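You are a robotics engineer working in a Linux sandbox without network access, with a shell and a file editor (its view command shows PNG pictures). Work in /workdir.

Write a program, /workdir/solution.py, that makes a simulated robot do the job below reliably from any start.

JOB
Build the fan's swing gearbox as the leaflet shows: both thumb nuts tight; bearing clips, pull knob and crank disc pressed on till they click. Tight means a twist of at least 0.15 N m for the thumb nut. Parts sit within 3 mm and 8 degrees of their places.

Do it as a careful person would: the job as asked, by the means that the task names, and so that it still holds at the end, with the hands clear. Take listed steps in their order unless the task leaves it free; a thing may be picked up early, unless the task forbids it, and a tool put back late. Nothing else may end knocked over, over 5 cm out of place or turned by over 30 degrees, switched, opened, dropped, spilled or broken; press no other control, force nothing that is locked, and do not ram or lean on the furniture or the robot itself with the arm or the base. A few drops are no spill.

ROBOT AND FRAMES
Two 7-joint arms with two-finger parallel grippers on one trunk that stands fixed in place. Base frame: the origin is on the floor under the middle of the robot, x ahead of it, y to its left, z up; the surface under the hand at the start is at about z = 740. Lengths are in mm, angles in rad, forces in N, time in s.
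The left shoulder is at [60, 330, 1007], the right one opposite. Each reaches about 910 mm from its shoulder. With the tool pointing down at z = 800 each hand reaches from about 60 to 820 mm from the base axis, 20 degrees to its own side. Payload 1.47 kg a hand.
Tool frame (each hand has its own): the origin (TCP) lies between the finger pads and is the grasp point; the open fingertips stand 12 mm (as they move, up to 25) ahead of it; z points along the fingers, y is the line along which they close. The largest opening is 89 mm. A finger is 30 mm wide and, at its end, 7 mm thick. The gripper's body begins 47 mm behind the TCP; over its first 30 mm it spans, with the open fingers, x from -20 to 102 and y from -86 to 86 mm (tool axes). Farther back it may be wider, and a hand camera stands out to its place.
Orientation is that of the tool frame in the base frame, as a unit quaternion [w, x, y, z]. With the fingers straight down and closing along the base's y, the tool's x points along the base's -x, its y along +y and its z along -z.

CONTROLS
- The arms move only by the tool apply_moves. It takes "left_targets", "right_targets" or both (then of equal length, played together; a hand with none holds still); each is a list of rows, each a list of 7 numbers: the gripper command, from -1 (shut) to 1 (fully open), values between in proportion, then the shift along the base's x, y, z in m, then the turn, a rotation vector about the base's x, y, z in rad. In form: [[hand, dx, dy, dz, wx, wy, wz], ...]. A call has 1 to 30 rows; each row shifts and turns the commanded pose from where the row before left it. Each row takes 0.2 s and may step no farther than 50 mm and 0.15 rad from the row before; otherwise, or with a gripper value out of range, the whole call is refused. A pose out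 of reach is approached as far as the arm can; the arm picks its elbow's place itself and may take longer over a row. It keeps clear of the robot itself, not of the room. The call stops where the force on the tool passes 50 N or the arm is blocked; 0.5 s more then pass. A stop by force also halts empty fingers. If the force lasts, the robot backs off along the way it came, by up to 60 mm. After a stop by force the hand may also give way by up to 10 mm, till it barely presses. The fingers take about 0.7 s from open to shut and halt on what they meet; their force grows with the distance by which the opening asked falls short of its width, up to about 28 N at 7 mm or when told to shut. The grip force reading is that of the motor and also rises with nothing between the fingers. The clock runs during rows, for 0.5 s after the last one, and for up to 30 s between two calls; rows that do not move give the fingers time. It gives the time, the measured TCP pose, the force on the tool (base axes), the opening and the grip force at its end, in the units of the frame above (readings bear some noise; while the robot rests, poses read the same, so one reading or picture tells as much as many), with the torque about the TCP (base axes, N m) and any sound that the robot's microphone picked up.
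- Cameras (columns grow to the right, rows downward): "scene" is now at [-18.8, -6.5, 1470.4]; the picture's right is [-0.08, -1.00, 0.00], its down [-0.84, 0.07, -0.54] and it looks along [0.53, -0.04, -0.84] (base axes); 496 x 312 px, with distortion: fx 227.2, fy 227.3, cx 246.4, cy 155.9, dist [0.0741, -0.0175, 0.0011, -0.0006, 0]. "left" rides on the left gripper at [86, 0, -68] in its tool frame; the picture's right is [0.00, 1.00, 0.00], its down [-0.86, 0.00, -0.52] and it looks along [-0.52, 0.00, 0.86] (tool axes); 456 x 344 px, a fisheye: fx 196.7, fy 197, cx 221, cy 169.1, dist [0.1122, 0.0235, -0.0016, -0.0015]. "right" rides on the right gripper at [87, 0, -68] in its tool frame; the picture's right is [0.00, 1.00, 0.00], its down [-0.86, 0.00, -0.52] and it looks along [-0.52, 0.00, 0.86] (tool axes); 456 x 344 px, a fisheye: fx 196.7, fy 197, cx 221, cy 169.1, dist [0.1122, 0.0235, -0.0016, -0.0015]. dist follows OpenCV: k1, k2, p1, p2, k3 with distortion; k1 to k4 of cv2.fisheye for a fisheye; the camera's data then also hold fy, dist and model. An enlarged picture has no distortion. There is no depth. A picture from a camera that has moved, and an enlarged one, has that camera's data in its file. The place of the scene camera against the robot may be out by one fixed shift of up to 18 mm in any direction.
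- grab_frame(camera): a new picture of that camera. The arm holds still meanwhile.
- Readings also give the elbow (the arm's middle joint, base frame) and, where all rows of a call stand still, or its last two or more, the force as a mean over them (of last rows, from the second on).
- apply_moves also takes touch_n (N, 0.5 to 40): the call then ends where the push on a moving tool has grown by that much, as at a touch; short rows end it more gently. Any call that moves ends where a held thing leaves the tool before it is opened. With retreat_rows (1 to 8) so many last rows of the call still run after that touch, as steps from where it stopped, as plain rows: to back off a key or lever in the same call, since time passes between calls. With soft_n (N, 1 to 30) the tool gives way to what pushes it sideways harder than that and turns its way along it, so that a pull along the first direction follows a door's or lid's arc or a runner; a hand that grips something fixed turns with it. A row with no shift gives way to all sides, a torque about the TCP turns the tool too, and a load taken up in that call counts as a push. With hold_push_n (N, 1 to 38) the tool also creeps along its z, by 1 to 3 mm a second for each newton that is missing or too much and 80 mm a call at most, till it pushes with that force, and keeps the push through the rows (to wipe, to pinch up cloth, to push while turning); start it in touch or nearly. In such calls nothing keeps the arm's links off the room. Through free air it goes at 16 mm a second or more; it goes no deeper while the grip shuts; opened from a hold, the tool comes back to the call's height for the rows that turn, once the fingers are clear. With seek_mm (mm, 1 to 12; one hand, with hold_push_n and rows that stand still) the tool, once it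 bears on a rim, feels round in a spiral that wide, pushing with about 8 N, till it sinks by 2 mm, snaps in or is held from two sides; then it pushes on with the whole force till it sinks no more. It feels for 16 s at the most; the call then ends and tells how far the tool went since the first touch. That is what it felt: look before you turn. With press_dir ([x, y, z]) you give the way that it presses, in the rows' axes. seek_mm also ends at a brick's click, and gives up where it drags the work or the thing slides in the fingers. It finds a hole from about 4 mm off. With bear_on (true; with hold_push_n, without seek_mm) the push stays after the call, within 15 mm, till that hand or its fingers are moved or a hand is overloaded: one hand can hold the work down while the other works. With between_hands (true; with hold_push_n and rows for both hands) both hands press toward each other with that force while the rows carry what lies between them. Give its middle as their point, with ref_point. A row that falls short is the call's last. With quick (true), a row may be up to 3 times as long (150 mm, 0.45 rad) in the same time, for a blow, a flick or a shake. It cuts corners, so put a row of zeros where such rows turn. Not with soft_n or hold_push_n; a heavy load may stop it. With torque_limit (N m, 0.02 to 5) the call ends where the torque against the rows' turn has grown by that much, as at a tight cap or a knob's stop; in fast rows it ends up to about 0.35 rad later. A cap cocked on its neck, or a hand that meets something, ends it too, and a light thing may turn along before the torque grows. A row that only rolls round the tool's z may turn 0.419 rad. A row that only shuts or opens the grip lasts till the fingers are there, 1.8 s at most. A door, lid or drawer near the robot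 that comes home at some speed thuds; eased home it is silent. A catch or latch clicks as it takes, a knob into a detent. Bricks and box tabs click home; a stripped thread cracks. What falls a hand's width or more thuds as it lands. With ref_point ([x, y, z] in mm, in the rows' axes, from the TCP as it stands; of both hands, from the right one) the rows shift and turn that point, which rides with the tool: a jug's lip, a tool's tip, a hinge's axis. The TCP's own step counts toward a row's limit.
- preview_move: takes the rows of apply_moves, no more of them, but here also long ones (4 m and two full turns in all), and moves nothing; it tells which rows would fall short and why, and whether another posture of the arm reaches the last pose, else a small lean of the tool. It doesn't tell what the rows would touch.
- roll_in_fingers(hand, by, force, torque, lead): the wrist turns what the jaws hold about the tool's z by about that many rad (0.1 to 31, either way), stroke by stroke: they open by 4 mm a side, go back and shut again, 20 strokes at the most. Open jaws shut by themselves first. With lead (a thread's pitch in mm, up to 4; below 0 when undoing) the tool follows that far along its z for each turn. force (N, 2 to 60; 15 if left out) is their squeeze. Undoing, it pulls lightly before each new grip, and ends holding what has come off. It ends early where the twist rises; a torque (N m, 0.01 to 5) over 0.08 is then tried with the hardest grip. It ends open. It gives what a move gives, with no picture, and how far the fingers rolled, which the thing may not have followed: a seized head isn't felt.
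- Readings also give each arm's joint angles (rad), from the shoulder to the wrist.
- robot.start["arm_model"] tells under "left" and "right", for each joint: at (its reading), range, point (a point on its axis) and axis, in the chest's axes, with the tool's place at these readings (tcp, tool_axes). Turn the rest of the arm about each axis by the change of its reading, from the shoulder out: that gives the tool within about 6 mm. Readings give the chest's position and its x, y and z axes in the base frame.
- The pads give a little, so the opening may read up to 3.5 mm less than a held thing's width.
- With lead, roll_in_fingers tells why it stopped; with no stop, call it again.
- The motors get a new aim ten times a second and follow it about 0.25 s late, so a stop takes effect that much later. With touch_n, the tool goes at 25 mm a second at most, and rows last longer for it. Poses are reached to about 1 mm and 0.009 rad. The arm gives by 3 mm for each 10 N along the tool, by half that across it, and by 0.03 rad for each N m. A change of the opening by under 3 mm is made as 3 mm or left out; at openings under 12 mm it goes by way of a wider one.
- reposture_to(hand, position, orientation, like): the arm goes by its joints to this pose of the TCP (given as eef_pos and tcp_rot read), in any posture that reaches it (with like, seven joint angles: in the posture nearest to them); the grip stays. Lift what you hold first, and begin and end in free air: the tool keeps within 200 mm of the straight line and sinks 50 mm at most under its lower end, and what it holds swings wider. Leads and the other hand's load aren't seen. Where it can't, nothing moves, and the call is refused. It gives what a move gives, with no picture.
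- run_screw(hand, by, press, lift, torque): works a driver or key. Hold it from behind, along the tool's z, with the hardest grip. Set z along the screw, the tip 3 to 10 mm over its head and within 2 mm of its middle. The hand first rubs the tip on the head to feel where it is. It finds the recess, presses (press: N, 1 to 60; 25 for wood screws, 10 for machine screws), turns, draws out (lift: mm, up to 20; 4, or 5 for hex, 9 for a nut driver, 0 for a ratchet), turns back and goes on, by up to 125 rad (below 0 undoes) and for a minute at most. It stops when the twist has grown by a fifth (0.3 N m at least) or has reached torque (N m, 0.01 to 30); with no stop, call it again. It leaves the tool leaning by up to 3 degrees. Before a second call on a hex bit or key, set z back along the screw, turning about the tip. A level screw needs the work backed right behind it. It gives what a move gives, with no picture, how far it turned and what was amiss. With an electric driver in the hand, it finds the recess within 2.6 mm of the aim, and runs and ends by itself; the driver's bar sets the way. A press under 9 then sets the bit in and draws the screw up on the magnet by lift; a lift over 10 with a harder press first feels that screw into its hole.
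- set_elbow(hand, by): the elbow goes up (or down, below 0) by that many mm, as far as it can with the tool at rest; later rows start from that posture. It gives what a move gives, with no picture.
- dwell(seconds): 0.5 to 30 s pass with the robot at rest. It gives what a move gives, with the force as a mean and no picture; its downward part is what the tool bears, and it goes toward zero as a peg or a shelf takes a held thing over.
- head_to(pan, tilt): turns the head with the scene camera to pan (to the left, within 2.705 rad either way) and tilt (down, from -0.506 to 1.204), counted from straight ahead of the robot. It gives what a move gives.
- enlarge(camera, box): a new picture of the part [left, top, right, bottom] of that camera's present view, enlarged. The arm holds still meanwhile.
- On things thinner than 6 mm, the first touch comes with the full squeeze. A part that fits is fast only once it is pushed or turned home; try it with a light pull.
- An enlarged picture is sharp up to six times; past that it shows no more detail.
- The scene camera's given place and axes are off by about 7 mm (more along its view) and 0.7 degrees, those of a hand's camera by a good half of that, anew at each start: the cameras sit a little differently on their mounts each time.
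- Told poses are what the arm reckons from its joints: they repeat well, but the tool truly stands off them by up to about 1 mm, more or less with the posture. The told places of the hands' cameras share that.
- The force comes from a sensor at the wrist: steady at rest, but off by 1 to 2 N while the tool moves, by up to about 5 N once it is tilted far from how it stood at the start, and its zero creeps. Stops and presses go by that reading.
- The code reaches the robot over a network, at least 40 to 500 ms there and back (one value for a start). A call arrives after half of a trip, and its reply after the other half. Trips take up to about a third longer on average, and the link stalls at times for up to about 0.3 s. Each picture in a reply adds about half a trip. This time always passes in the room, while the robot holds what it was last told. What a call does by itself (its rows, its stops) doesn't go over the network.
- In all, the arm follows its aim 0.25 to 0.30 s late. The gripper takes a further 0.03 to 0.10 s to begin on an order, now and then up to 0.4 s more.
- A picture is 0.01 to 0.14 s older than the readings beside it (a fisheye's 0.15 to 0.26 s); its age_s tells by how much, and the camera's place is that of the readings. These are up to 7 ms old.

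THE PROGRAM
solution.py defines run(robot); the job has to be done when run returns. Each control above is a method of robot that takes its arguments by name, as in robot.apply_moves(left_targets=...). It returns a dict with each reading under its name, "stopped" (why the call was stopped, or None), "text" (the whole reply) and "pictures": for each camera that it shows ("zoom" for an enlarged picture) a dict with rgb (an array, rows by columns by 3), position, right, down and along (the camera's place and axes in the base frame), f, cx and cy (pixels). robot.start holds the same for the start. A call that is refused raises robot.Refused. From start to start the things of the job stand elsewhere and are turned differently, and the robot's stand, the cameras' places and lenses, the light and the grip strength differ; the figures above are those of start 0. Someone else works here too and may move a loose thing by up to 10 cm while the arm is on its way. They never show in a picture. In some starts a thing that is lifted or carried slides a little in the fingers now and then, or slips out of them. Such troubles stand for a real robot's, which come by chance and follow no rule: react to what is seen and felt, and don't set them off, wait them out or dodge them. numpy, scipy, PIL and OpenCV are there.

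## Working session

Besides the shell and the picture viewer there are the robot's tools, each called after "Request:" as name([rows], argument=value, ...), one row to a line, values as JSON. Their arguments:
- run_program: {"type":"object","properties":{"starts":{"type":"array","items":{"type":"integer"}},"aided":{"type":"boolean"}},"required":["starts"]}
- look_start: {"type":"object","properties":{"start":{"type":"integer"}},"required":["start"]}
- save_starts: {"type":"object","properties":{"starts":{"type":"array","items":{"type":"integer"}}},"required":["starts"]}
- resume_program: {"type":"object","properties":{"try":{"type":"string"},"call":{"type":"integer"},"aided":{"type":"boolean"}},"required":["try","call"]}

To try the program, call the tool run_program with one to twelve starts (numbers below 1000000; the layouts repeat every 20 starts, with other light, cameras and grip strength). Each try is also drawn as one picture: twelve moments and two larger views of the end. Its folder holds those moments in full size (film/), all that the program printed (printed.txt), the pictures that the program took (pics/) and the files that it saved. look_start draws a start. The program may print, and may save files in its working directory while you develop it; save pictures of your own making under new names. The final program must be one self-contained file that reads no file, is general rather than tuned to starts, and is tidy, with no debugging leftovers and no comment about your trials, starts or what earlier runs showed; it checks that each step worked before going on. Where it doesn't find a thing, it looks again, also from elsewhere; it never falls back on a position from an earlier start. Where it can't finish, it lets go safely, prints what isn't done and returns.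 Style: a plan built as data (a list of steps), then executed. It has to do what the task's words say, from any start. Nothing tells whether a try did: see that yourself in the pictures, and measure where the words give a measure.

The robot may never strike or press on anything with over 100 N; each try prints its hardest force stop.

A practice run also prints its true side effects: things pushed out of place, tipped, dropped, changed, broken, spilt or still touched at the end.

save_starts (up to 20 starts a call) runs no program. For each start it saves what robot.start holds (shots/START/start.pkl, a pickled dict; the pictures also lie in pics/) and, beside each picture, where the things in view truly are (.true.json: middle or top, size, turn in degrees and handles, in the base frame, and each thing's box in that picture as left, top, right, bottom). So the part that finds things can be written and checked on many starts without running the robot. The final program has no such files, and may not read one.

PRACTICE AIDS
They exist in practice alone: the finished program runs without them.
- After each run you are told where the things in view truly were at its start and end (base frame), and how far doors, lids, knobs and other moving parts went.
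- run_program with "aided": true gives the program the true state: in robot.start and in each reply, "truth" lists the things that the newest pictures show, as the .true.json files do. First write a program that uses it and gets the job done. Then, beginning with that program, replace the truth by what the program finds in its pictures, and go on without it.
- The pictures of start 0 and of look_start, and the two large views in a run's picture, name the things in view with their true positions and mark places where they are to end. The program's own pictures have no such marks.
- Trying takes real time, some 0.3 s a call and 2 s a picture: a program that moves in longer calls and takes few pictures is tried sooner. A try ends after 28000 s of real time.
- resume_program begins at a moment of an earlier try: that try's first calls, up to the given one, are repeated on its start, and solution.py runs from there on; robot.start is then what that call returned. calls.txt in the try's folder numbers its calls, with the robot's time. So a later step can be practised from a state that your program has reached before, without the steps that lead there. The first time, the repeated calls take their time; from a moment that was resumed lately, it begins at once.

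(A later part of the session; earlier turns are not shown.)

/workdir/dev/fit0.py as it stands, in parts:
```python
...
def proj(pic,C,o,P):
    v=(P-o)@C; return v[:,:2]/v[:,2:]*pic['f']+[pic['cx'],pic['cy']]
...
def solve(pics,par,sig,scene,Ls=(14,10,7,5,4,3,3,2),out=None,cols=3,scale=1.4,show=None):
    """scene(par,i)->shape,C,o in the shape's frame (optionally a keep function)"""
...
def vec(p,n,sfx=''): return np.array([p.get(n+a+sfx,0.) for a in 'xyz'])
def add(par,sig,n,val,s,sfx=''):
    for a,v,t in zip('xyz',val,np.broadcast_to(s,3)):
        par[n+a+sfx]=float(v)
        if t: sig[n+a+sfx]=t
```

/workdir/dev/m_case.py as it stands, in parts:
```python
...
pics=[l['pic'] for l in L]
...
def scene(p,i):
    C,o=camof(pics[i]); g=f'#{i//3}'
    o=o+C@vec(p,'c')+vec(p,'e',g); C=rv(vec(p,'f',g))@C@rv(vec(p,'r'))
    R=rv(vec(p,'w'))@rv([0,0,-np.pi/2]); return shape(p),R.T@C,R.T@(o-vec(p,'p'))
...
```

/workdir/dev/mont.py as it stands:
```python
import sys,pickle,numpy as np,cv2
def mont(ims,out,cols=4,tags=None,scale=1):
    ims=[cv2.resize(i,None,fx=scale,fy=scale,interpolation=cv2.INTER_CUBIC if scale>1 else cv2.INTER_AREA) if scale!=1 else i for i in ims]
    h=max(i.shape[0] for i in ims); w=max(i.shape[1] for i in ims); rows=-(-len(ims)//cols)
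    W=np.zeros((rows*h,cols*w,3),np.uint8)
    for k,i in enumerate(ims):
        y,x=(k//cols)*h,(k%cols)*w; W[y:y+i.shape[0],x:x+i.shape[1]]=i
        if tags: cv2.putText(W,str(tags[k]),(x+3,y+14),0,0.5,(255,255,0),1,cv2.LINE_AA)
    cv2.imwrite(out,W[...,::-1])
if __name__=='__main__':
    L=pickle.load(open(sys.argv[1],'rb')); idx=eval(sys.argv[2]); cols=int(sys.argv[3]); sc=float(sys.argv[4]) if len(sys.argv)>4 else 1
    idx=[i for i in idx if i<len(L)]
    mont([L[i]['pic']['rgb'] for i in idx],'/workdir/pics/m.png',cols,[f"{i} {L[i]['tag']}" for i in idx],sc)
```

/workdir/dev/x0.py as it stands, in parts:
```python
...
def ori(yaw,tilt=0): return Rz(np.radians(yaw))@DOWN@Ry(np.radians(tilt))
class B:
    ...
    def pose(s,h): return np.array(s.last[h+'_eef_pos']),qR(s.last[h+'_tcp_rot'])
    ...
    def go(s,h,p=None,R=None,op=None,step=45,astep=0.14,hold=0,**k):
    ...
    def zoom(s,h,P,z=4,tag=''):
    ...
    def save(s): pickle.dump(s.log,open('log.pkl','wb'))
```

View /workdir/pics/m.png

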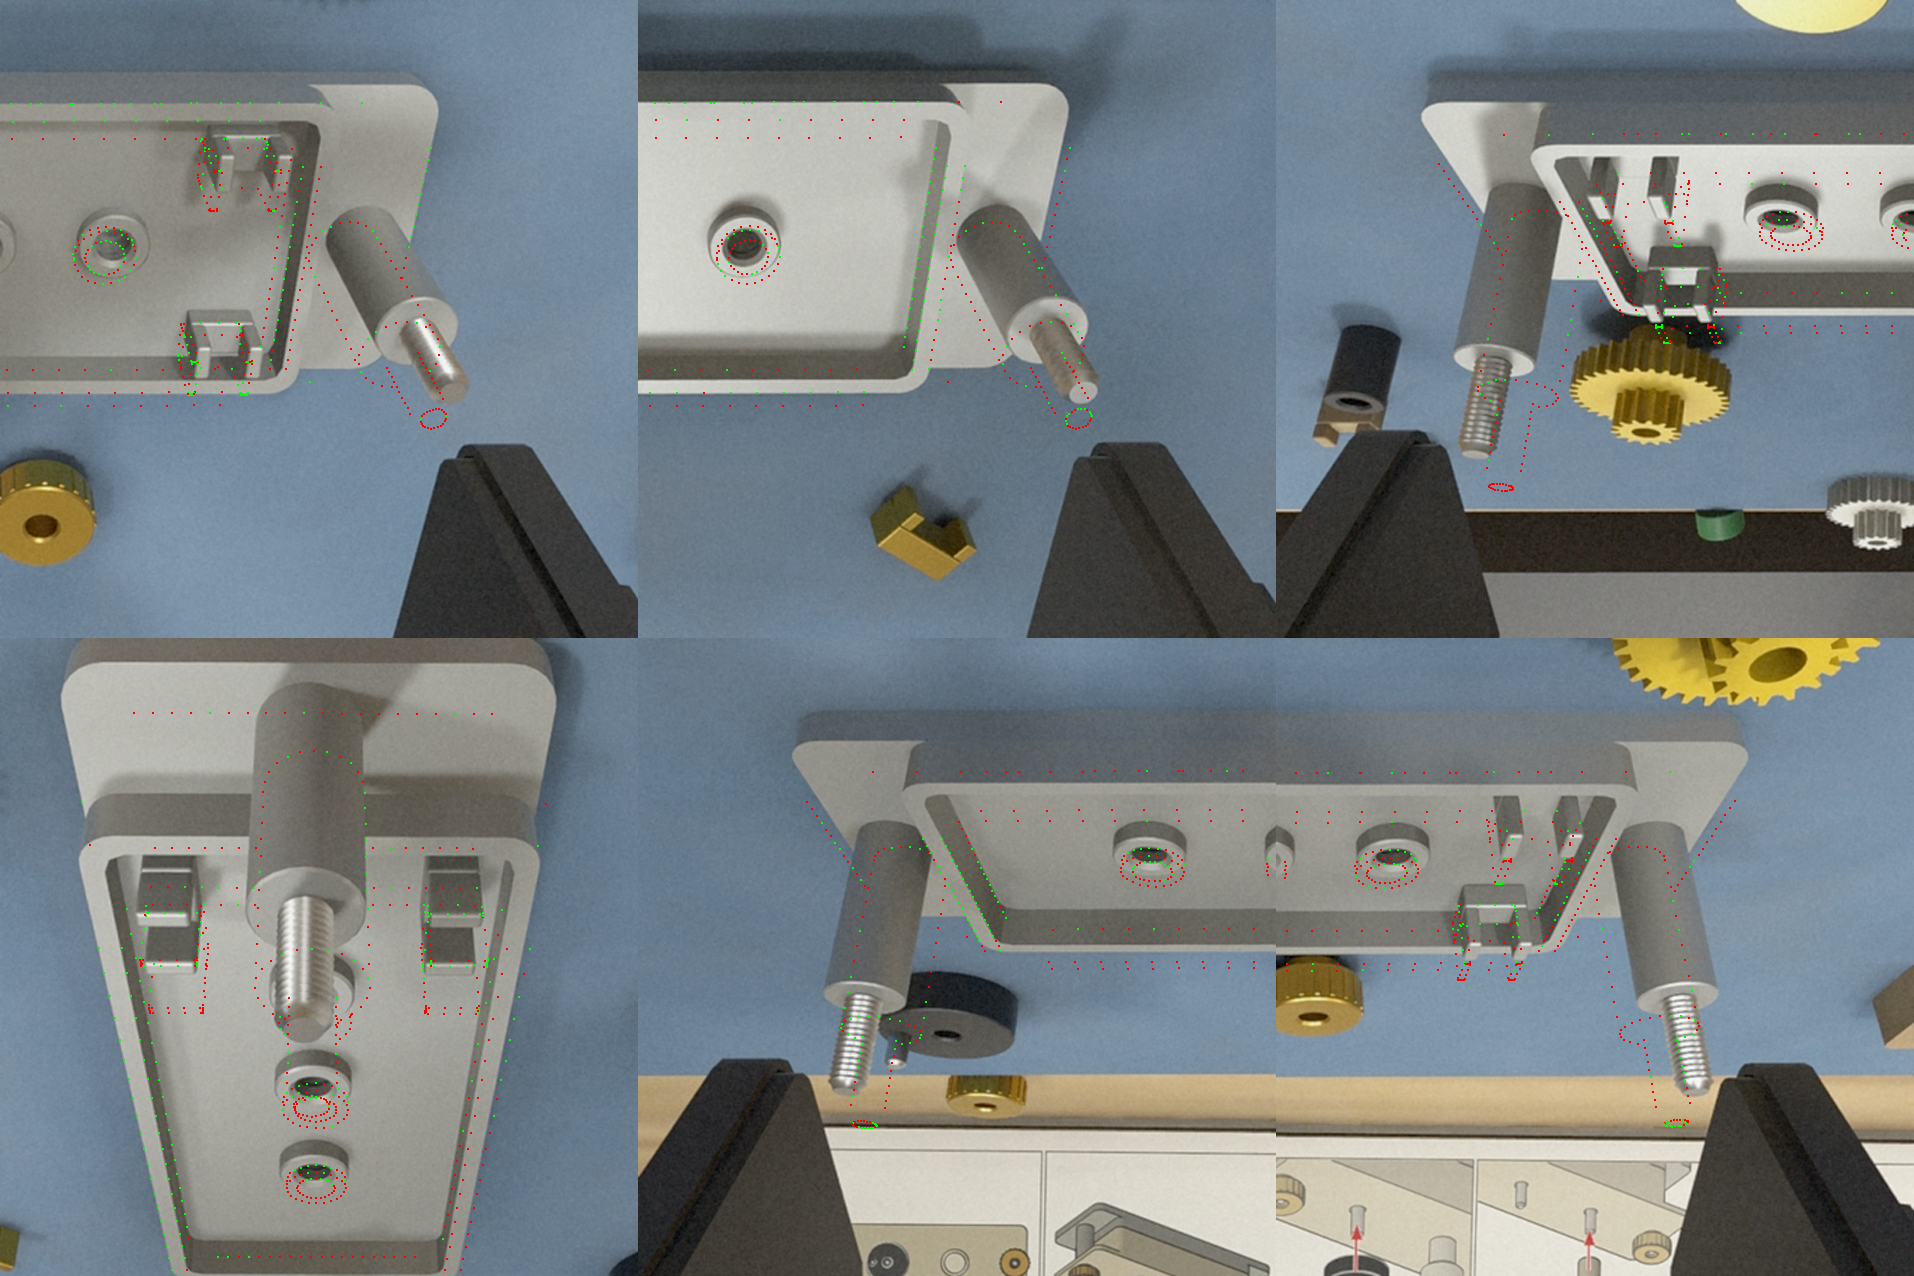

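```bash
cd /workdir/dev; cat > m_case2.py <<'E'
from m_case import *
from scipy.optimize import least_squares
obs=[(2,'px0','sh',453,386),(2,'a0','bh',112,245),(2,'px0','ph',424,326),(7,'px1','sh',1083,391),(7,'a2','bh',744,247),(7,'px1','ph',1048,327),(17,'px0','sh',1475,455),(17,'a0','bh',1781,218),(17,'px0','ph',1494,360),(20,'px0','sh',311,1026),(20,'a1','bh',313,1085),(20,'a2','bh',314,1173),(20,'px0','ph',306,910),(22,'px1','sh',848,1091),(22,'a2','bh',1149,857),(22,'px1','ph',865,997),(23,'px0','sh',1694,1093),(23,'a0','bh',1393,858),(23,'px0','ph',1677,997)]
par=dict(dim);sig={}
add(par,sig,'c',(0,0,0),4);add(par,sig,'r',(0,0,0),.01);add(par,sig,'p',(487,-50,748),.3);add(par,sig,'w',(0,0,0),0)
s2={**sig,**{k:5 for k in 'px0 px1 a0 a1 a2 sh bh ph'.split()}}; keys=list(s2); x0=np.array([par[k] for k in keys],float)
def f(x):
    p={**par,**dict(zip(keys,x))}; r=[]
    for i,a,b,u,v in obs:
        _,C,o=scene(p,i); r+=list(proj(pics[i],C,o,np.array([[p[a],0,p[b]]]))[0]-((np.array([u,v])%638+.5)/1.4-.5))
    return np.r_[r,(x-x0)/np.array(list(s2.values()))]
r=least_squares(f,x0); print(r.fun[:38]); par.update(zip(keys,r.x)); print({k:round(par[k],3) for k in keys})
d=par['bh']-8
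for k in('t','wh','b1','b2'): par[k]+=d
sig.update({k:2 for k in dim})
par=solve(pics,par,{k:2 for k in dim if k not in keys},scene,Ls=(12,10,8))
for g in range(8): add(par,sig,'e',(0,0,0),.03,f'#{g}');add(par,sig,'f',(0,0,0),.0002,f'#{g}')
del sig['px'],sig['pz']
par=solve(pics,par,sig,scene,Ls=(6,5,4,3,2,2),out='/workdir/pics/m.png',show=(2,7,17,20,22,23))
print({k:round(float(par[k]),2) for k in dim}); print(vec(par,'c'),vec(par,'r')*1000,vec(par,'p'))
for g in range(8): print(vec(par,'e',f'#{g}'),vec(par,'f',f'#{g}')*1000)
pickle.dump(par,open('case_par.pkl','wb'))
E
time python3 m_case2.py
```

```text
[   0.57  -40.27 -102.03]
[   0.67  -40.44 -102.34]
[   0.48  -40.38 -101.87]
[   0.57  -40.4  -102.02]
[   0.43  -40.35 -101.98]
[   0.87  -40.47 -102.25]
[   0.49  -40.64 -102.07]
[   0.52  -40.34 -102.04]
[ 0.61  1.16  0.48 -1.57 -4.65  0.42  0.77 -0.69  0.28 -1.79 -0.22  1.26 -0.96 -0.32  0.19  1.76 -0.71  0.62 -2.24  0.58  0.29  0.04 -0.04  1.42  2.38 -0.15 -0.19 -0.33
  0.99 -0.99  0.85 -0.08  2.   -1.67 -0.3  -0.25  0.77  0.3 ]
{'cx': np.float64(0.162), 'cy': np.float64(8.357), 'cz': np.float64(2.046), 'rx': np.float64(0.004), 'ry': np.float64(0.007), 'rz': np.float64(-0.002), 'px': np.float64(486.981), 'py': np.float64(-49.976), 'pz': np.float64(748.02), 'px0': np.float64(-70.314), 'px1': np.float64(68.554), 'a0': np.float64(-25.491), 'a1': np.float64(-3.553), 'a2': np.float64(24.095), 'sh': np.float64(53.94), 'bh': np.float64(11.503), 'ph': np.float64(38.099)}
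res [1.06 1.4  1.94 0.7  0.93 1.13 0.85 0.93 1.87 0.85 1.34 1.23 0.88 1.13 1.04 0.97 1.45 1.2  1.11 1.52 1.66 0.83 0.92 1.13]
res [0.26 0.33 0.39 0.25 0.26 0.44 0.34 0.37 0.35 0.34 0.49 0.26 0.3  0.46 0.39 0.28 0.32 0.33 0.27 0.28 0.31 0.31 0.25 0.36]
{'x0': -77.48, 'x1': 78.32, 'hy': 28.34, 't': 6.7, 'w0': -59.26, 'w1': 57.72, 'wh': 14.29, 'wall': 3.01, 'px0': -68.75, 'px1': 67.24, 'pr': 6.17, 'ph': 36.05, 'sh': 51.68, 'sr': 2.82, 'a0': -25.14, 'a1': -2.44, 'a2': 23.59, 'br': 5.95, 'bh': 9.77, 'hr': 2.88, 'bx': -45.25, 'bw': 5.62, 'sw': 3.35, 'by0': 14.97, 'by1': 21.46, 'b1': 11.05, 'b2': 18.9}
[0.83 6.23 7.15] [-0.08  3.31 -0.71] [486.98 -50.01 748.02]
[-0.06 -0.02 -0.05] [-0.18  0.62 -0.02]
[-0.08 -0.02 -0.01] [-0.11  0.57 -0.26]
[-0.02 -0.02  0.06] [-0.22  0.45 -0.07]
[-0.02  0.01 -0.  ] [-0.01  0.15  0.01]
[-0.06 -0.02 -0.04] [-0.51  0.33  0.33]
[-0.05  0.05  0.02] [ 0.19  0.36 -0.41]
[ 0.03 -0.01  0.05] [-0.64 -0.1   0.23]
[-0.04  0.03 -0.03] [-0.04  0.41  0.31]
real	0m28.918s
user	0m41.026s
sys	0m0.329s
```

View /workdir/pics/m.png

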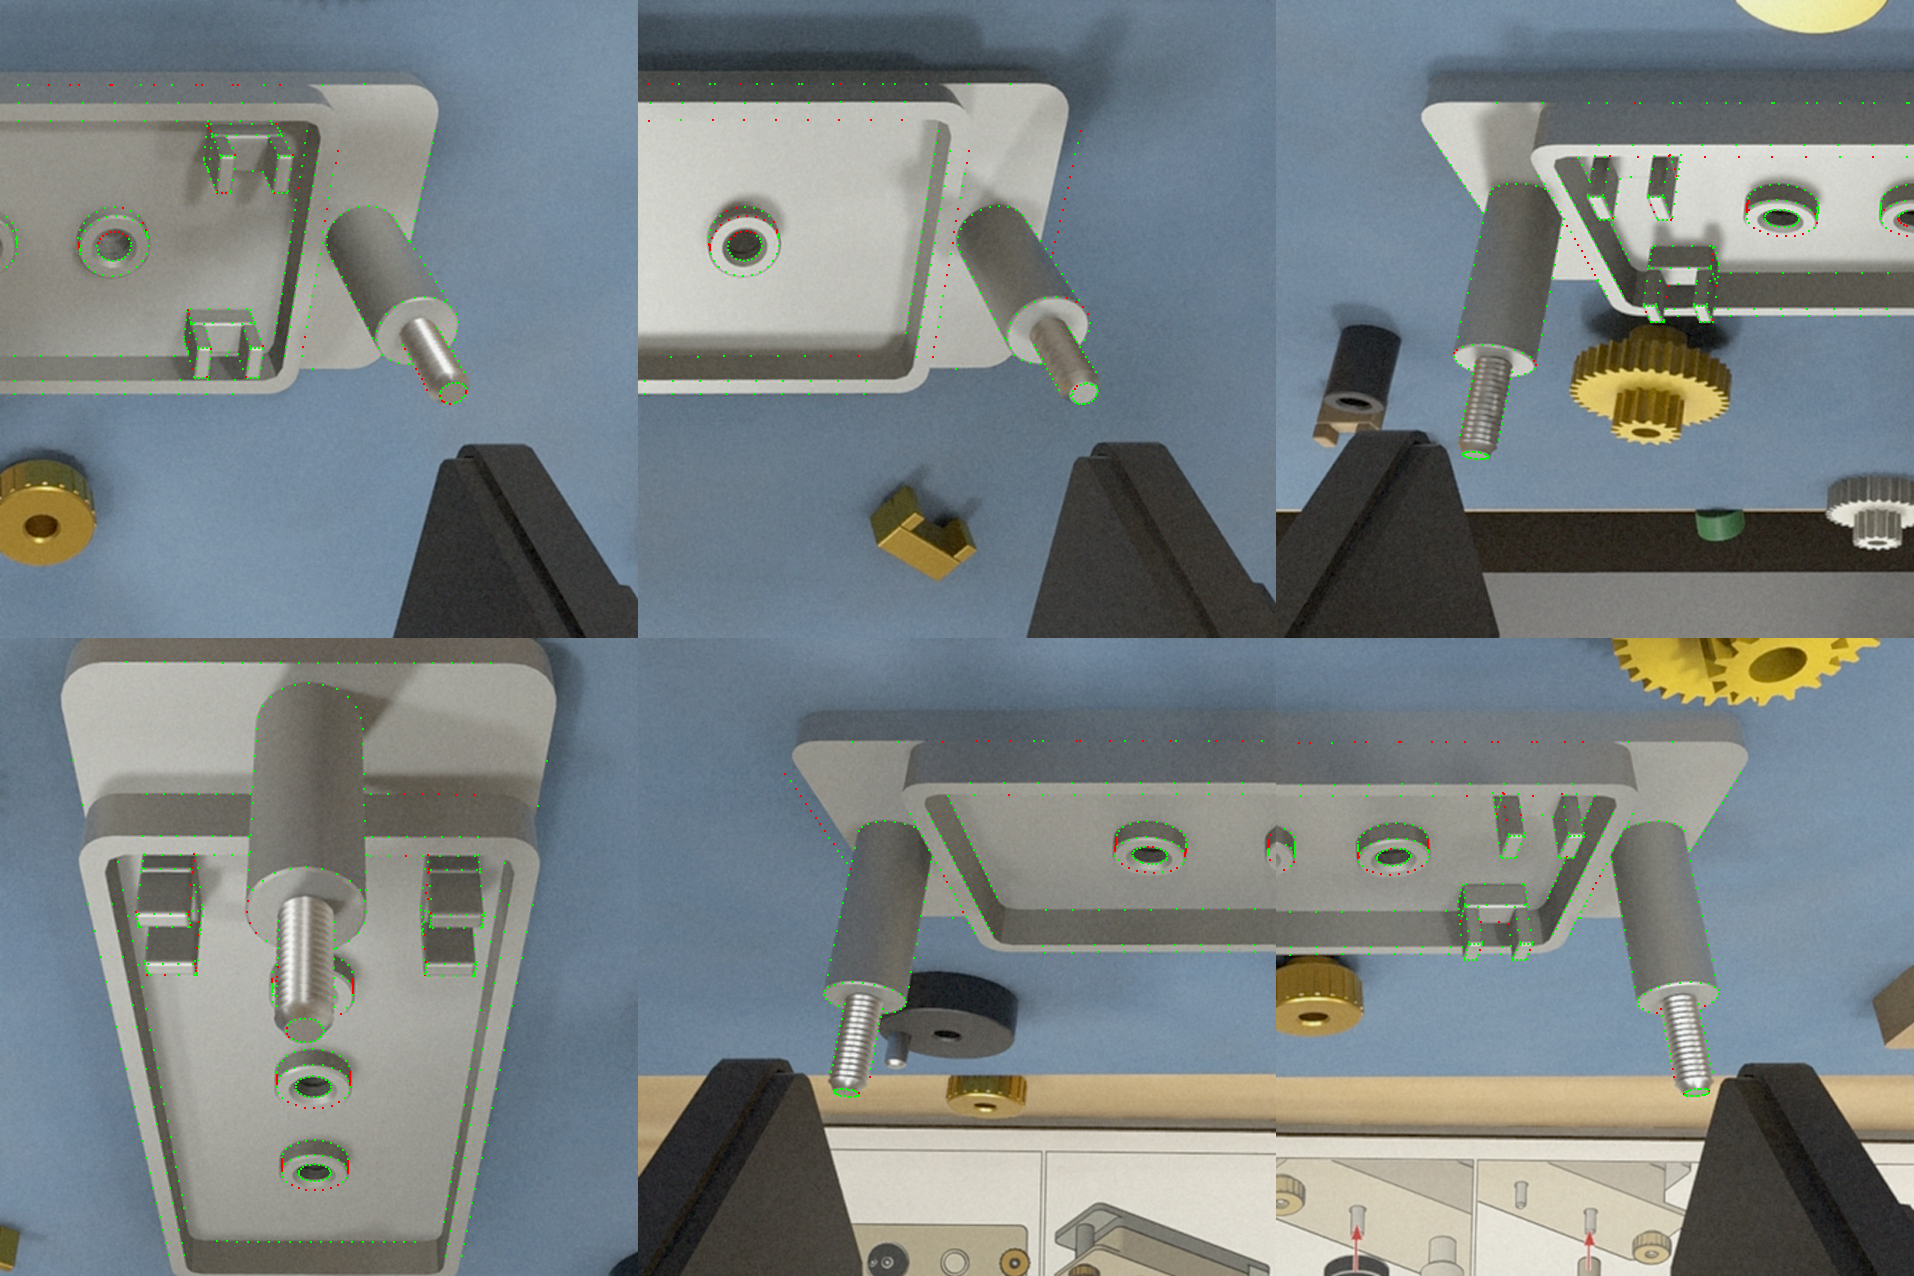

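```bash
cd /workdir/dev; cat > m_case3.py <<'E'
from m_case import *
par=pickle.load(open('case_par.pkl','rb')); k=1.042
for n in dim:
    if n in('x0','x1','w0','w1','px0','px1','a0','a1','a2','bx'): par[n]+=.75
    par[n]*=k
par['x0'],par['x1']=-80,80; par['py']+=.75; par['cz']-=.042*200; par['hr']=3.9
sig={k:2 for k in dim if k not in('x0','x1','sh')}
d=par['sh']-53
for n in 't wh ph sh bh b1 b2'.split(): par[n]-=d
par['pz']+=d
for a in 'xyz': sig['c'+a]=40; sig['r'+a]=.1; sig['p'+a]=30; sig['w'+a]=.01
par=solve(pics,par,{k:v for k,v in sig.items() if k not in dim},scene,Ls=(8,8,6,5,4))
par=solve(pics,par,sig,scene,Ls=(4,4,3))
print(vec(par,'c'),vec(par,'r')*1000,vec(par,'p'),vec(par,'w')*1000)
for g in range(8): add(par,sig,'e',(0,0,0),.1,f'#{g}');add(par,sig,'f',(0,0,0),.0003,f'#{g}')
par=solve(pics,par,sig,scene,Ls=(4,3,2,2))
print({k:round(float(par[k]),2) for k in dim}); print(vec(par,'c'),vec(par,'r')*1000,vec(par,'p'),vec(par,'w')*1000)
for g in range(8): print(vec(par,'e',f'#{g}'),vec(par,'f',f'#{g}')*1000)
pickle.dump(par,open('case_par3.pkl','wb'))
E
python3 m_case3.py | tail -n +9
```

```text
res [0.31 0.33 0.33 0.34 0.28 0.46 0.38 0.38 0.43 0.32 0.58 0.3  0.36 0.46 0.43 0.29 0.36 0.41 0.29 0.31 0.38 0.36 0.36 0.42]
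res [0.28 0.27 0.29 0.32 0.23 0.46 0.35 0.32 0.42 0.3  0.55 0.32 0.34 0.44 0.43 0.27 0.29 0.39 0.29 0.28 0.31 0.35 0.34 0.39]
[ 0.86  6.15 -0.99] [-0.18  3.48 -1.07] [487.   -49.18 748.09] [ 0.72 -0.32  0.67]
res [0.26 0.26 0.31 0.3  0.35 0.59 0.32 0.27 0.38 0.28 0.6  0.31 0.28 0.48 0.41 0.24 0.22 0.38 0.28 0.29 0.33 0.3  0.27 0.33]
{'x0': -80.0, 'x1': 80.0, 'hy': 29.57, 't': 6.09, 'w0': -61.0, 'w1': 61.07, 'wh': 13.98, 'wall': 3.14, 'px0': -70.92, 'px1': 70.96, 'pr': 6.44, 'ph': 36.68, 'sh': 53.0, 'sr': 2.96, 'a0': -25.44, 'a1': -1.68, 'a2': 25.35, 'br': 6.32, 'bh': 9.67, 'hr': 3.81, 'bx': -46.43, 'bw': 5.85, 'sw': 3.48, 'by0': 15.59, 'by1': 22.38, 'b1': 10.56, 'b2': 18.75}
[ 0.83  6.08 -0.98] [-0.35  3.65 -1.15] [487.11 -49.17 748.04] [ 1.19 -0.86  0.79]
[-0.03 -0.03 -0.06] [-0.05  0.14  0.03]
[-0.02 -0.09 -0.11] [-0.04  0.05 -0.1 ]
[ 0.06 -0.02  0.17] [-0.02  0.1  -0.05]
[ 0.07 -0.01  0.02] [ 0.05 -0.14 -0.19]
[-0.03 -0.02 -0.08] [-0.26  0.09 -0.05]
[-0.07  0.13  0.03] [ 0.28  0.03 -0.11]
[ 0.12 -0.05  0.11] [-0.36 -0.13  0.34]
[-0.1   0.08 -0.08] [0.13 0.18 0.18]
```

```bash
cd /workdir; cat dev/x0.py > solution.py; cat >> solution.py <<'E'
def run(robot):
    b=B(robot)
    def tp(h,v): p,R=b.pose(h); return p+R@np.array(v)
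    b.go('right',[400,-330,950],ori(0))
    h='left'
    for yaw,tilt,d in ((0,0,100),(-90,0,130),(-180,0,90),(-270,0,150),(-180,-25,100),(-90,-25,100)):
        R=ori(yaw,tilt); p=np.array([487,-50,765])-R@np.array([-20,0,d])
        b.go(h,p,R,op=88.8,hold=4); b.zoom(h,[487,-50,770],2.4,f'case {yaw} {tilt}')
    b.go('left',[420,200,840],ori(-90),hold=3); b.go('right',[380,-330,840],ori(-90),hold=3)
    for h in('left','right'):
        for o in (88.8,70,55,40,30,20,10,0):
            b.go(h,op=o); b.go(h,hold=1); b.zoom(h,tp(h,[0,0,5]),min(4,230/(o+25)),f'own {o}')
    b.go('left',[450,90,890],ori(-90,-45),hold=3)
    for yaw,o in((0,88.8),(-45,88.8),(-90,88.8),(-90,40),(-90,10),(-135,10),(-180,10),(-225,40),(-270,20)):
        b.go('right',[450,-60,900],ori(yaw),op=o,hold=8)
        b.zoom('left',[450,-60,895],3.5,f'grip {yaw} {o}'); b.log[-1]['other']=(*b.pose('right'),b.last['right_opening'])
    b.go('left',[450,240,1000],ori(-90,-60),hold=3)
    for yaw,o in((-270,88.8),(-180,30),(-90,30)):
        b.go('right',[450,-60,900],ori(yaw),op=o,hold=8)
        b.zoom('left',[450,-60,1020],1.8,f'grip {yaw} {o}'); b.log[-1]['other']=(*b.pose('right'),b.last['right_opening'])
    b.go('left',[450,300,950],ori(-90))
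    truth=robot.start['truth']
    for t in truth+[dict(name='brass',centre=[562,121,765],size=[6])]:
        c=np.array(t['centre']); h='left' if c[1]>50 else 'right'
        if t['name']=='gear case' or c[0]>600 or c[1] in(165,323): continue
        o='left' if h=='right' else 'right'
        if abs(b.pose(o)[0][1])<340: b.go(o,[400,350*(1 if o=='left' else -1),950])
        big=t['size'][0]>100
        for yaw,tilt in ((-180,10),(-90,-35),(-10,-20)):
            R=ori(yaw,tilt); p=c-R@np.array([-20 if tilt<0 else 15,0,85 if big else 70]); 
            b.go(h,p,R,op=88.8,hold=4)
            r=b.zoom(h,c,2.2 if big else 6,t['name'])
    b.save()
E
```

```text
(no output)
```

Request:
run_program(starts=[0], aided=true)

```text
start 0: the program ran to its end; ended at 321 s after 173 calls; force stops 0; side effects: none; picture: runs/006_start0/film.png
truly, at the start (base frame, mm): steel worm middle [498.0, 210.0, 753.0], turned -137.0 degrees; long steel axle middle [562.0, 209.0, 775.0], turned -90.0 degrees; long steel axle middle [562.0, 165.0, 775.0], turned -90.0 degrees; white worm wheel middle [298.0, -33.0, 756.0], turned 173.0 degrees; yellow double gear middle [418.0, 13.0, 760.0], turned 26.0 degrees; gear spacer middle [418.0, 80.0, 756.0], turned -167.0 degrees; large red gear middle [352.0, -195.0, 757.0], turned -90.0 degrees; clutch sleeve middle [271.0, 23.0, 749.0], turned -90.0 degrees; gear cover middle [464.0, -275.0, 761.0], turned -8.0 degrees; bearing clip middle [412.0, -119.0, 752.0], turned -126.0 degrees; bearing clip middle [513.0, 323.0, 752.0], turned -143.0 degrees; thumb nut middle [640.0, -142.0, 746.0], turned -89.0 degrees; thumb nut middle [552.0, -36.0, 754.0], turned 124.0 degrees; pull knob middle [324.0, -102.0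, 758.0], turned -137.0 degrees; crank disc middle [571.0, -134.0, 757.0], turned -93.0 degrees; gear case middle [487.0, -50.0, 774.0], turned -90.0 degrees
truly, at the end (base frame, mm): steel worm middle [498.0, 210.0, 753.0], turned -137.0 degrees; long steel axle middle [562.0, 209.0, 775.0], turned -90.0 degrees; short brass axle middle [562.0, 121.0, 765.0], turned -90.0 degrees; long steel axle middle [562.0, 165.0, 775.0], turned -90.0 degrees; white worm wheel middle [298.0, -33.0, 756.0], turned 173.0 degrees; yellow double gear middle [418.0, 13.0, 760.0], turned 26.0 degrees; gear spacer middle [418.0, 80.0, 756.0], turned -167.0 degrees; large red gear middle [352.0, -195.0, 757.0], turned -90.0 degrees; clutch sleeve middle [271.0, 23.0, 749.0], turned -90.0 degrees; gear cover middle [464.0, -275.0, 761.0], turned -8.0 degrees; bearing clip middle [412.0, -119.0, 752.0], turned -126.0 degrees; bearing clip middle [513.0, 323.0, 752.0], turned -143.0 degrees; thumb nut middle [640.0, -142.0, 746.0], turned -89.0 degrees; thumb nut middle [552.0, -36.0, 754.0], turned 124.0 degrees; pull knob middle [325.0, -103.0, 758.0], turned -48.0 degrees; crank disc middle [571.0, -134.0, 757.0], turned -93.0 degrees
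```

```bash
cd /workdir; d=$(ls -d runs/* | tail -1); echo $d; python3 dev/mont.py $d/log.pkl "[14,17,19,21,22,24,25,26,28,31,32,33]" 4
```

```text
runs/006_start0
```

View /workdir/pics/m.png

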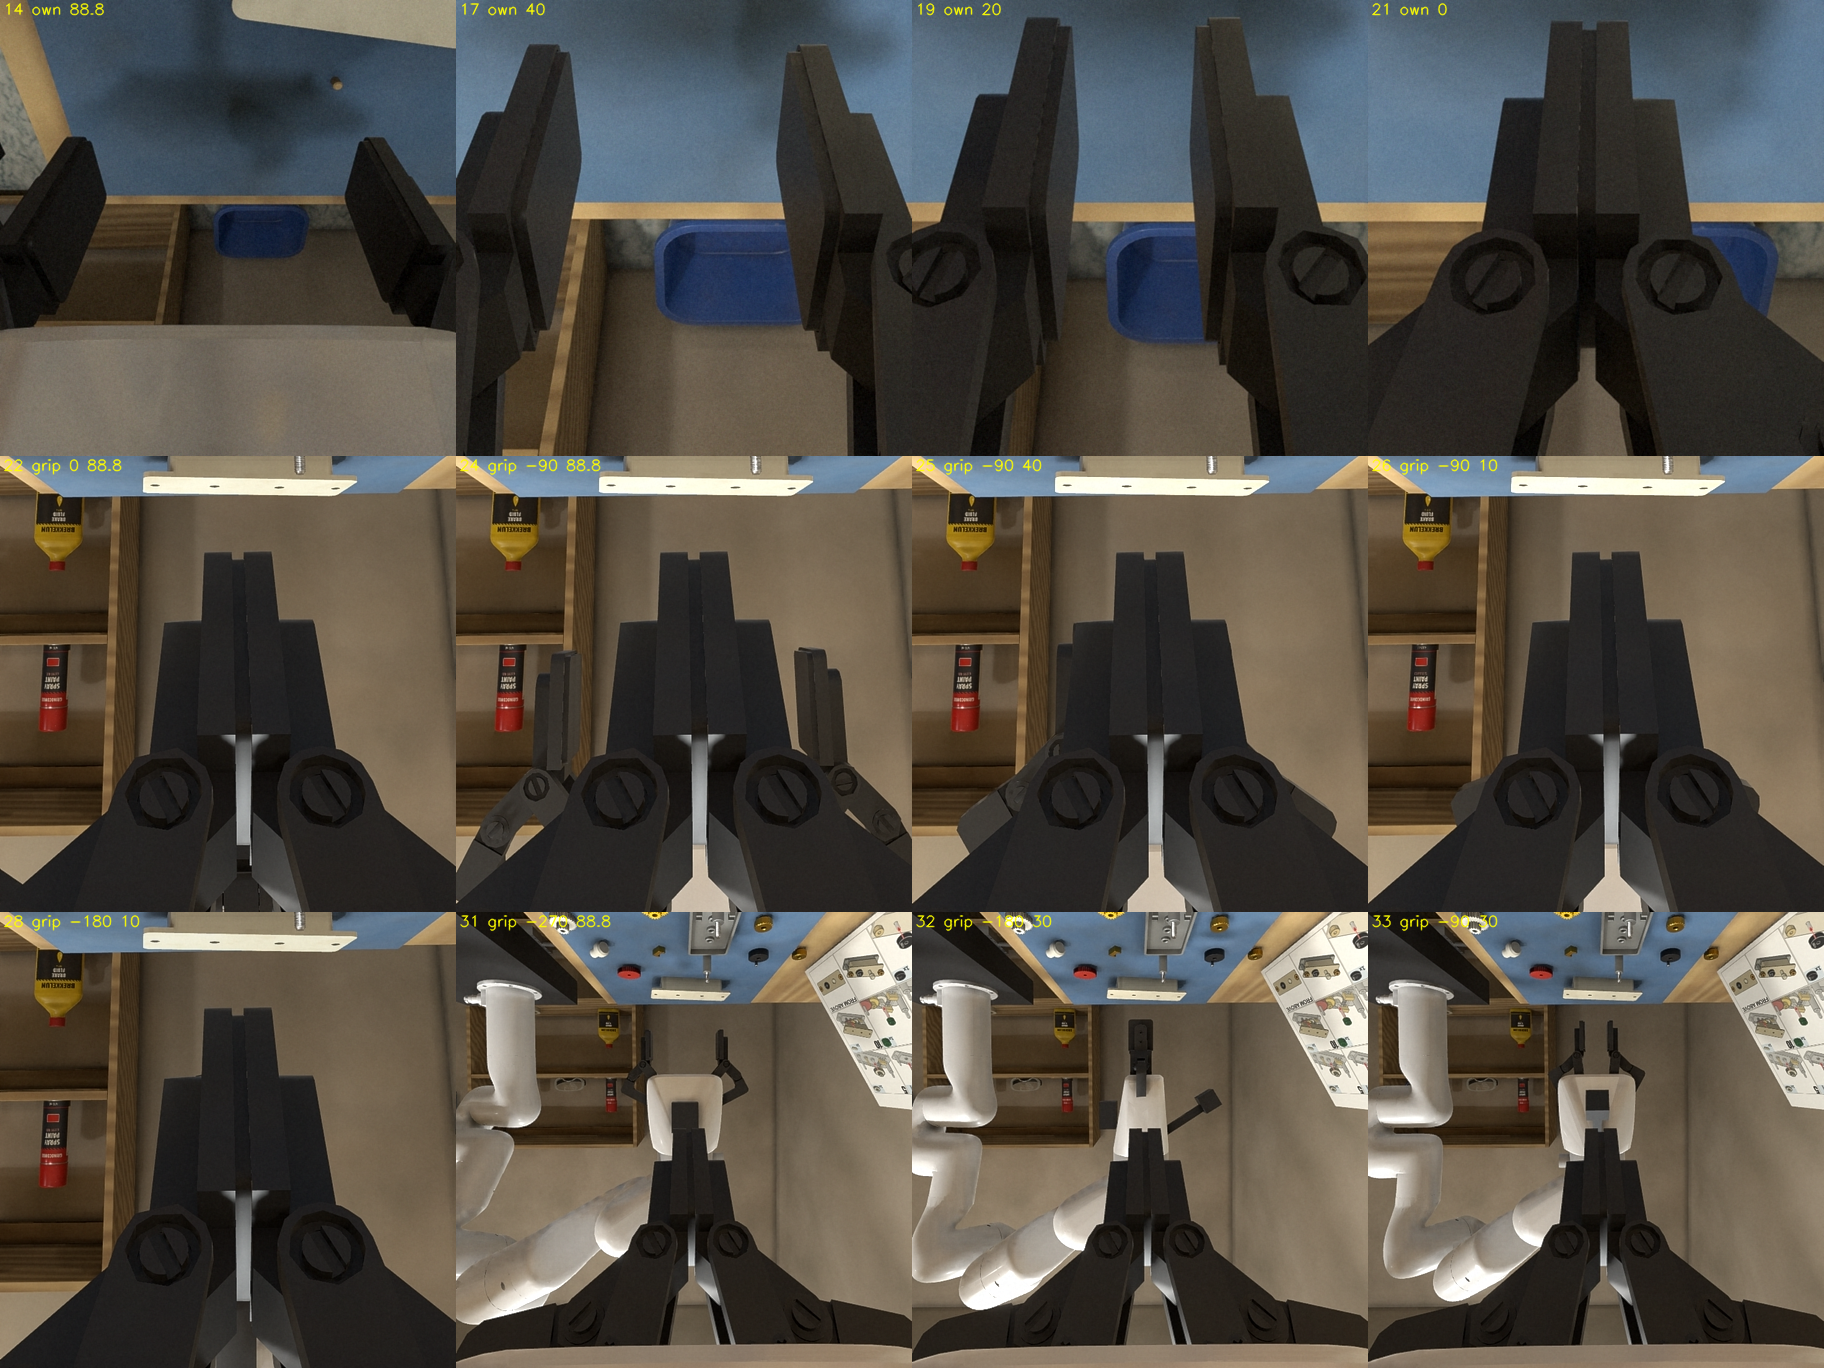

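```bash
cd /workdir; python3 - <<'E'
import pickle,sys
sys.path.insert(0,'dev'); from mont import mont
import numpy as np
L=pickle.load(open('runs/006_start0/log.pkl','rb'))
idx=[i for i in range(34,len(L)) if (i-34)%3!=2]
mont([(255*(L[i]['pic']['rgb'][48:408,48:408]/255)**.75).astype(np.uint8) for i in idx],'pics/m.png',6,[f"{i} {L[i]['tag']}" for i in idx],0.9)
E
cat dev/x0.py > solution.py; cat >> solution.py <<'E'
def run(robot):
    b=B(robot)
    b.go('right',[400,-330,950],ori(0))
    b.go('left',[450,200,900],ori(-90))
    b.go('left',[450,75,880],ori(-90,-45),hold=3)
    for yaw,o in((0,88.8),(-45,88.8),(-90,88.8),(-90,40),(-90,10),(-135,10),(-180,10),(-225,40),(-270,20)):
        b.go('right',[450,-60,900],ori(yaw),op=o,hold=8)
        b.zoom('left',[450,-60,905],4.5,f'grip {yaw} {o}'); b.log[-1]['other']=(*b.pose('right'),b.last['right_opening'])
    b.go('left',[450,240,1000],ori(-90,-60),hold=3)
    for yaw,o in((-270,88.8),(-180,30),(-90,30)):
        b.go('right',[450,-60,900],ori(yaw),op=o,hold=8)
        b.zoom('left',[450,-60,1010],2.6,f'grip {yaw} {o}'); b.log[-1]['other']=(*b.pose('right'),b.last['right_opening'])
    b.go('left',[450,350,950],ori(-90))
    for yaw,p in((-20,[480,-120,900]),(-20,[480,60,960])):
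        b.go('right',p,ori(yaw,-45),op=88.8,hold=3)
        b.zoom('right',[720,-50,860],1.0,'leaflet')
    b.go('right',[560,-150,830],ori(-20,-30),op=88.8,hold=3)
    b.zoom('right',[685,-200,780],3,'leaflet')
    b.save()
E
```

```text
(no output)
```

View /workdir/pics/m.png

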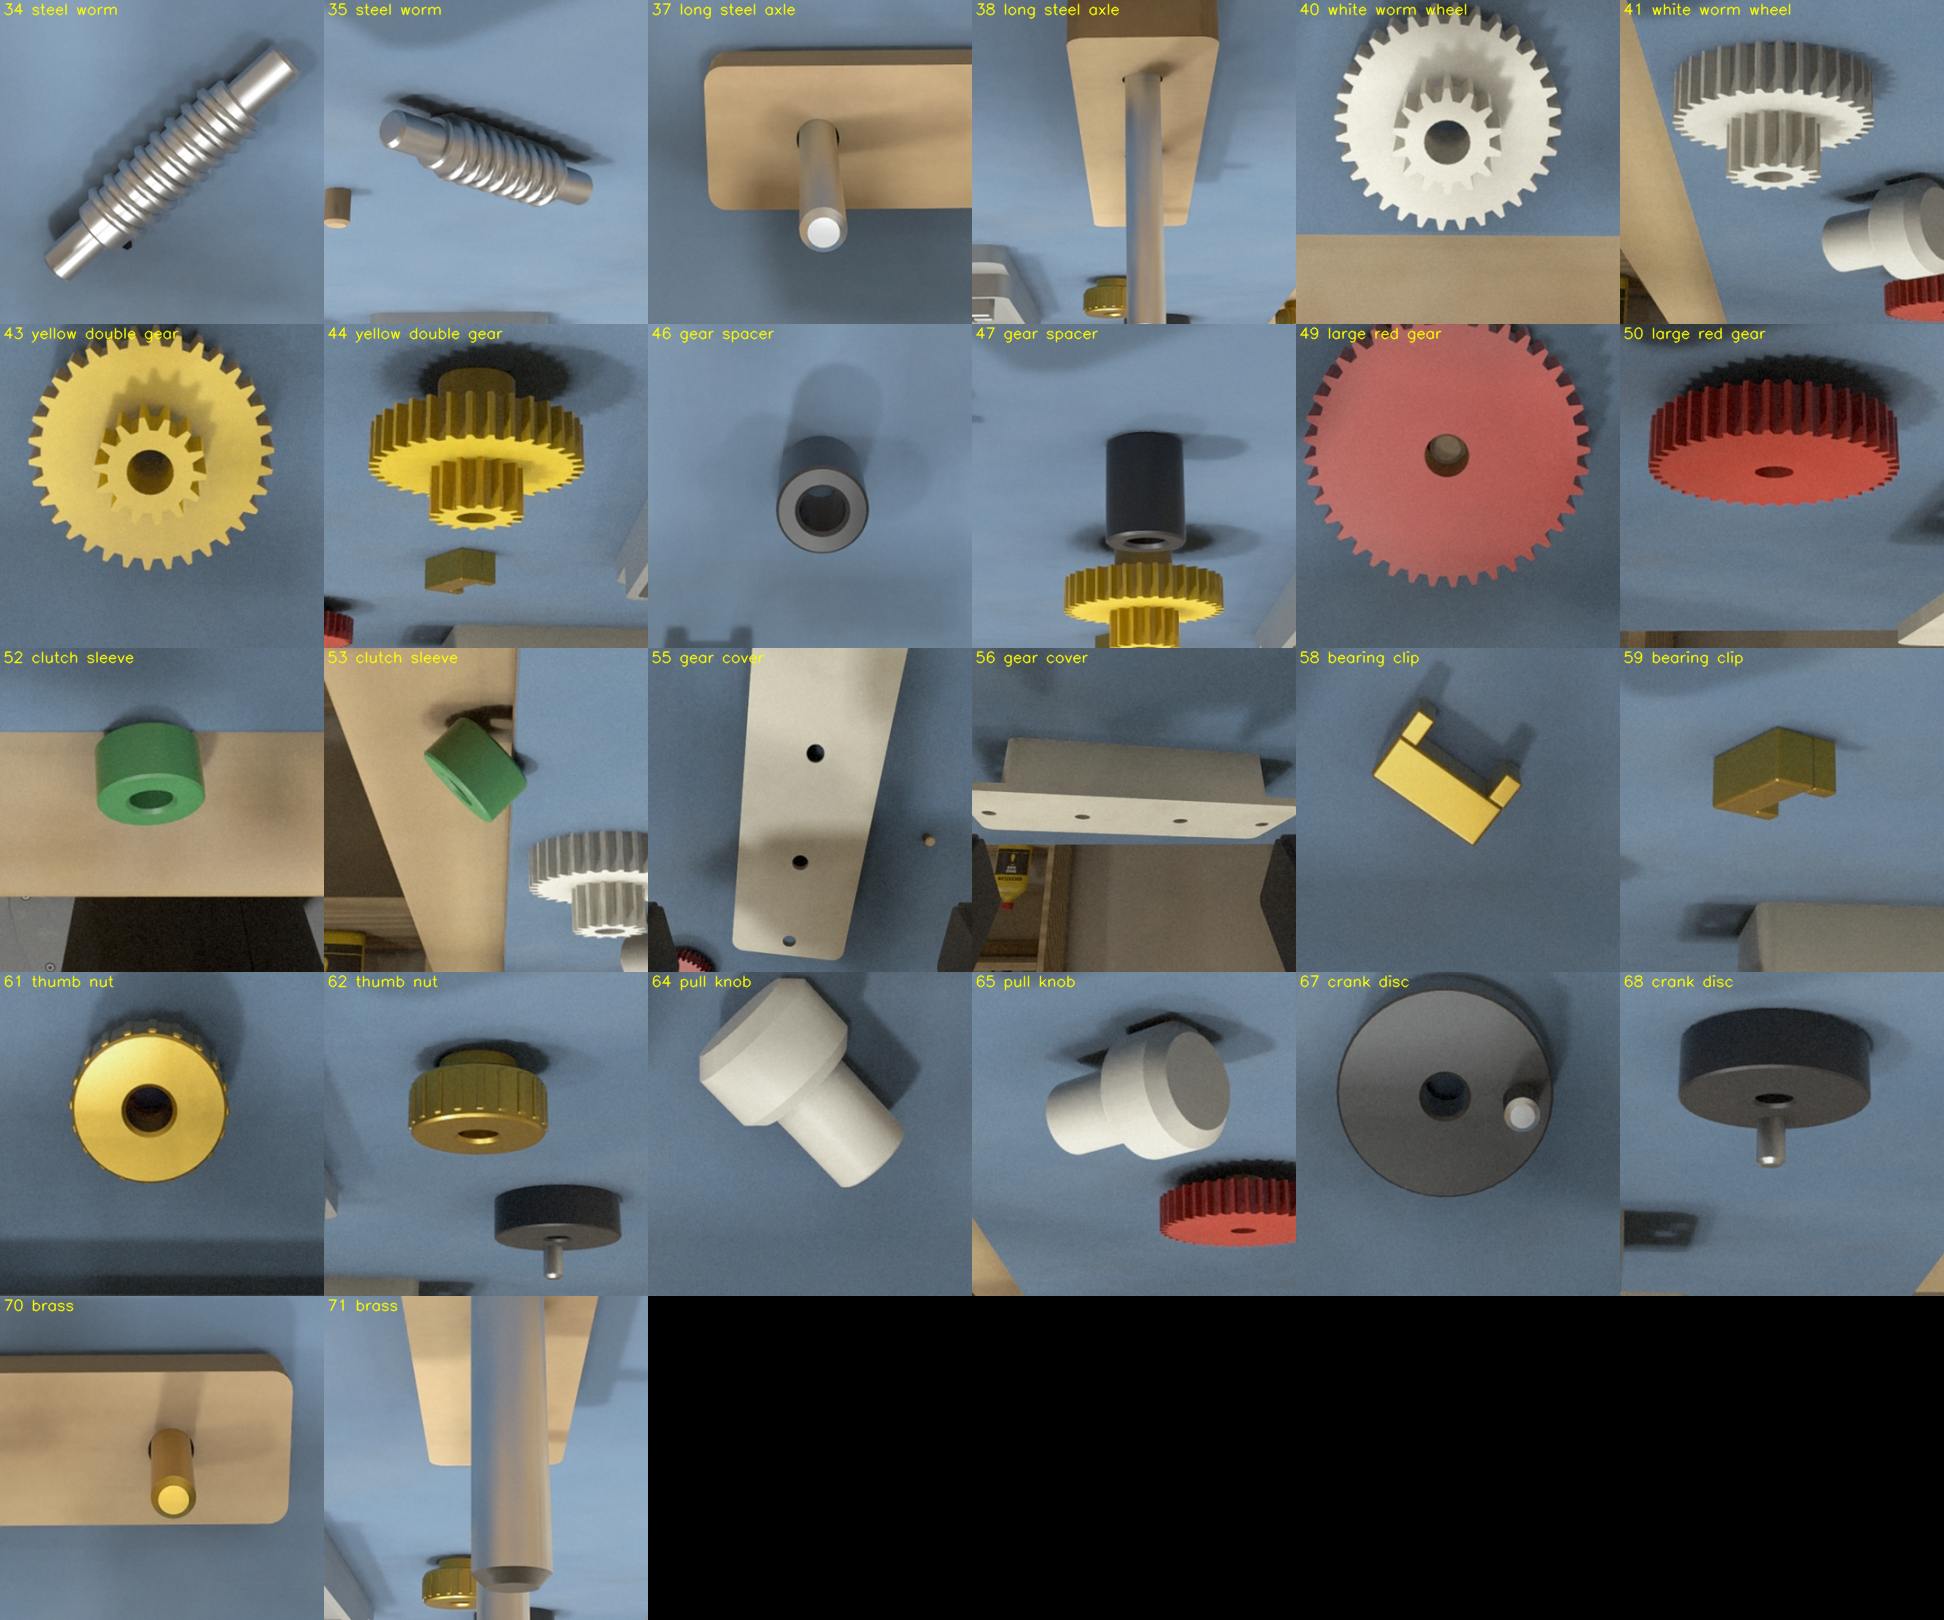

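Request:
run_program(starts=[0], aided=true)

```text
start 0: the program crashed; ended at 9 s after 5 calls; force stops 0; side effects: none; picture: runs/007_start0/film.png
truly, at the start (base frame, mm): steel worm middle [498.0, 210.0, 753.0], turned -137.0 degrees; long steel axle middle [562.0, 209.0, 775.0], turned -90.0 degrees; long steel axle middle [562.0, 165.0, 775.0], turned -90.0 degrees; white worm wheel middle [298.0, -33.0, 756.0], turned 173.0 degrees; yellow double gear middle [418.0, 13.0, 760.0], turned 26.0 degrees; gear spacer middle [418.0, 80.0, 756.0], turned -167.0 degrees; large red gear middle [352.0, -195.0, 757.0], turned -90.0 degrees; clutch sleeve middle [271.0, 23.0, 749.0], turned -90.0 degrees; gear cover middle [464.0, -275.0, 761.0], turned -8.0 degrees; bearing clip middle [412.0, -119.0, 752.0], turned -126.0 degrees; bearing clip middle [513.0, 323.0, 752.0], turned -143.0 degrees; thumb nut middle [640.0, -142.0, 746.0], turned -89.0 degrees; thumb nut middle [552.0, -36.0, 754.0], turned 124.0 degrees; pull knob middle [324.0, -102.0, 758.0], turned -137.0 degrees; crank disc middle [571.0, -134.0, 757.0], turned -93.0 degrees; gear case middle [487.0, -50.0, 774.0], turned -90.0 degrees
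truly, at the end (base frame, mm): steel worm middle [498.0, 210.0, 753.0], turned -137.0 degrees; long steel axle middle [562.0, 209.0, 775.0], turned -90.0 degrees; short brass axle middle [562.0, 121.0, 765.0], turned -90.0 degrees; long steel axle middle [562.0, 165.0, 775.0], turned -90.0 degrees; white worm wheel middle [298.0, -33.0, 756.0], turned 173.0 degrees; yellow double gear middle [418.0, 13.0, 760.0], turned 26.0 degrees; gear spacer middle [418.0, 80.0, 756.0], turned -167.0 degrees; large red gear middle [352.0, -195.0, 757.0], turned -90.0 degrees; clutch sleeve middle [271.0, 23.0, 749.0], turned -90.0 degrees; gear cover middle [464.0, -275.0, 761.0], turned -8.0 degrees; bearing clip middle [412.0, -119.0, 752.0], turned -126.0 degrees; bearing clip middle [513.0, 323.0, 752.0], turned -143.0 degrees; thumb nut middle [640.0, -142.0, 746.0], turned -89.0 degrees; thumb nut middle [552.0, -36.0, 754.0], turned 124.0 degrees; pull knob middle [324.0, -102.0, 758.0], turned -137.0 degrees; crank disc middle [571.0, -134.0, 757.0], turned -93.0 degrees
Traceback (most recent call last):
  File "solution.py", line 47, in run
    b.zoom('left',[450,-60,905],4.5,f'grip {yaw} {o}'); b.log[-1]['other']=(*b.pose('right'),b.last['right_opening'])
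    ~~~~~~^^^^^^^^^^^^^^^^^^^^^^^^^^^^^^^^^^^^^^^^^^^^
  File "solution.py", line 36, in zoom
    r=s.call('enlarge',camera=h,box=[float(x) for x in (u-228/z,w-172/z,u+228/z,w+172/z)])
  File "solution.py", line 14, in call
    t=time.time(); r=getattr(s.r,name)(**k); r['dt']=time.time()-t
                     ~~~~~~~~~~~~~~~~~^^^^^
Refused: 368.90349291631316 is not a number from 0 to 344
```

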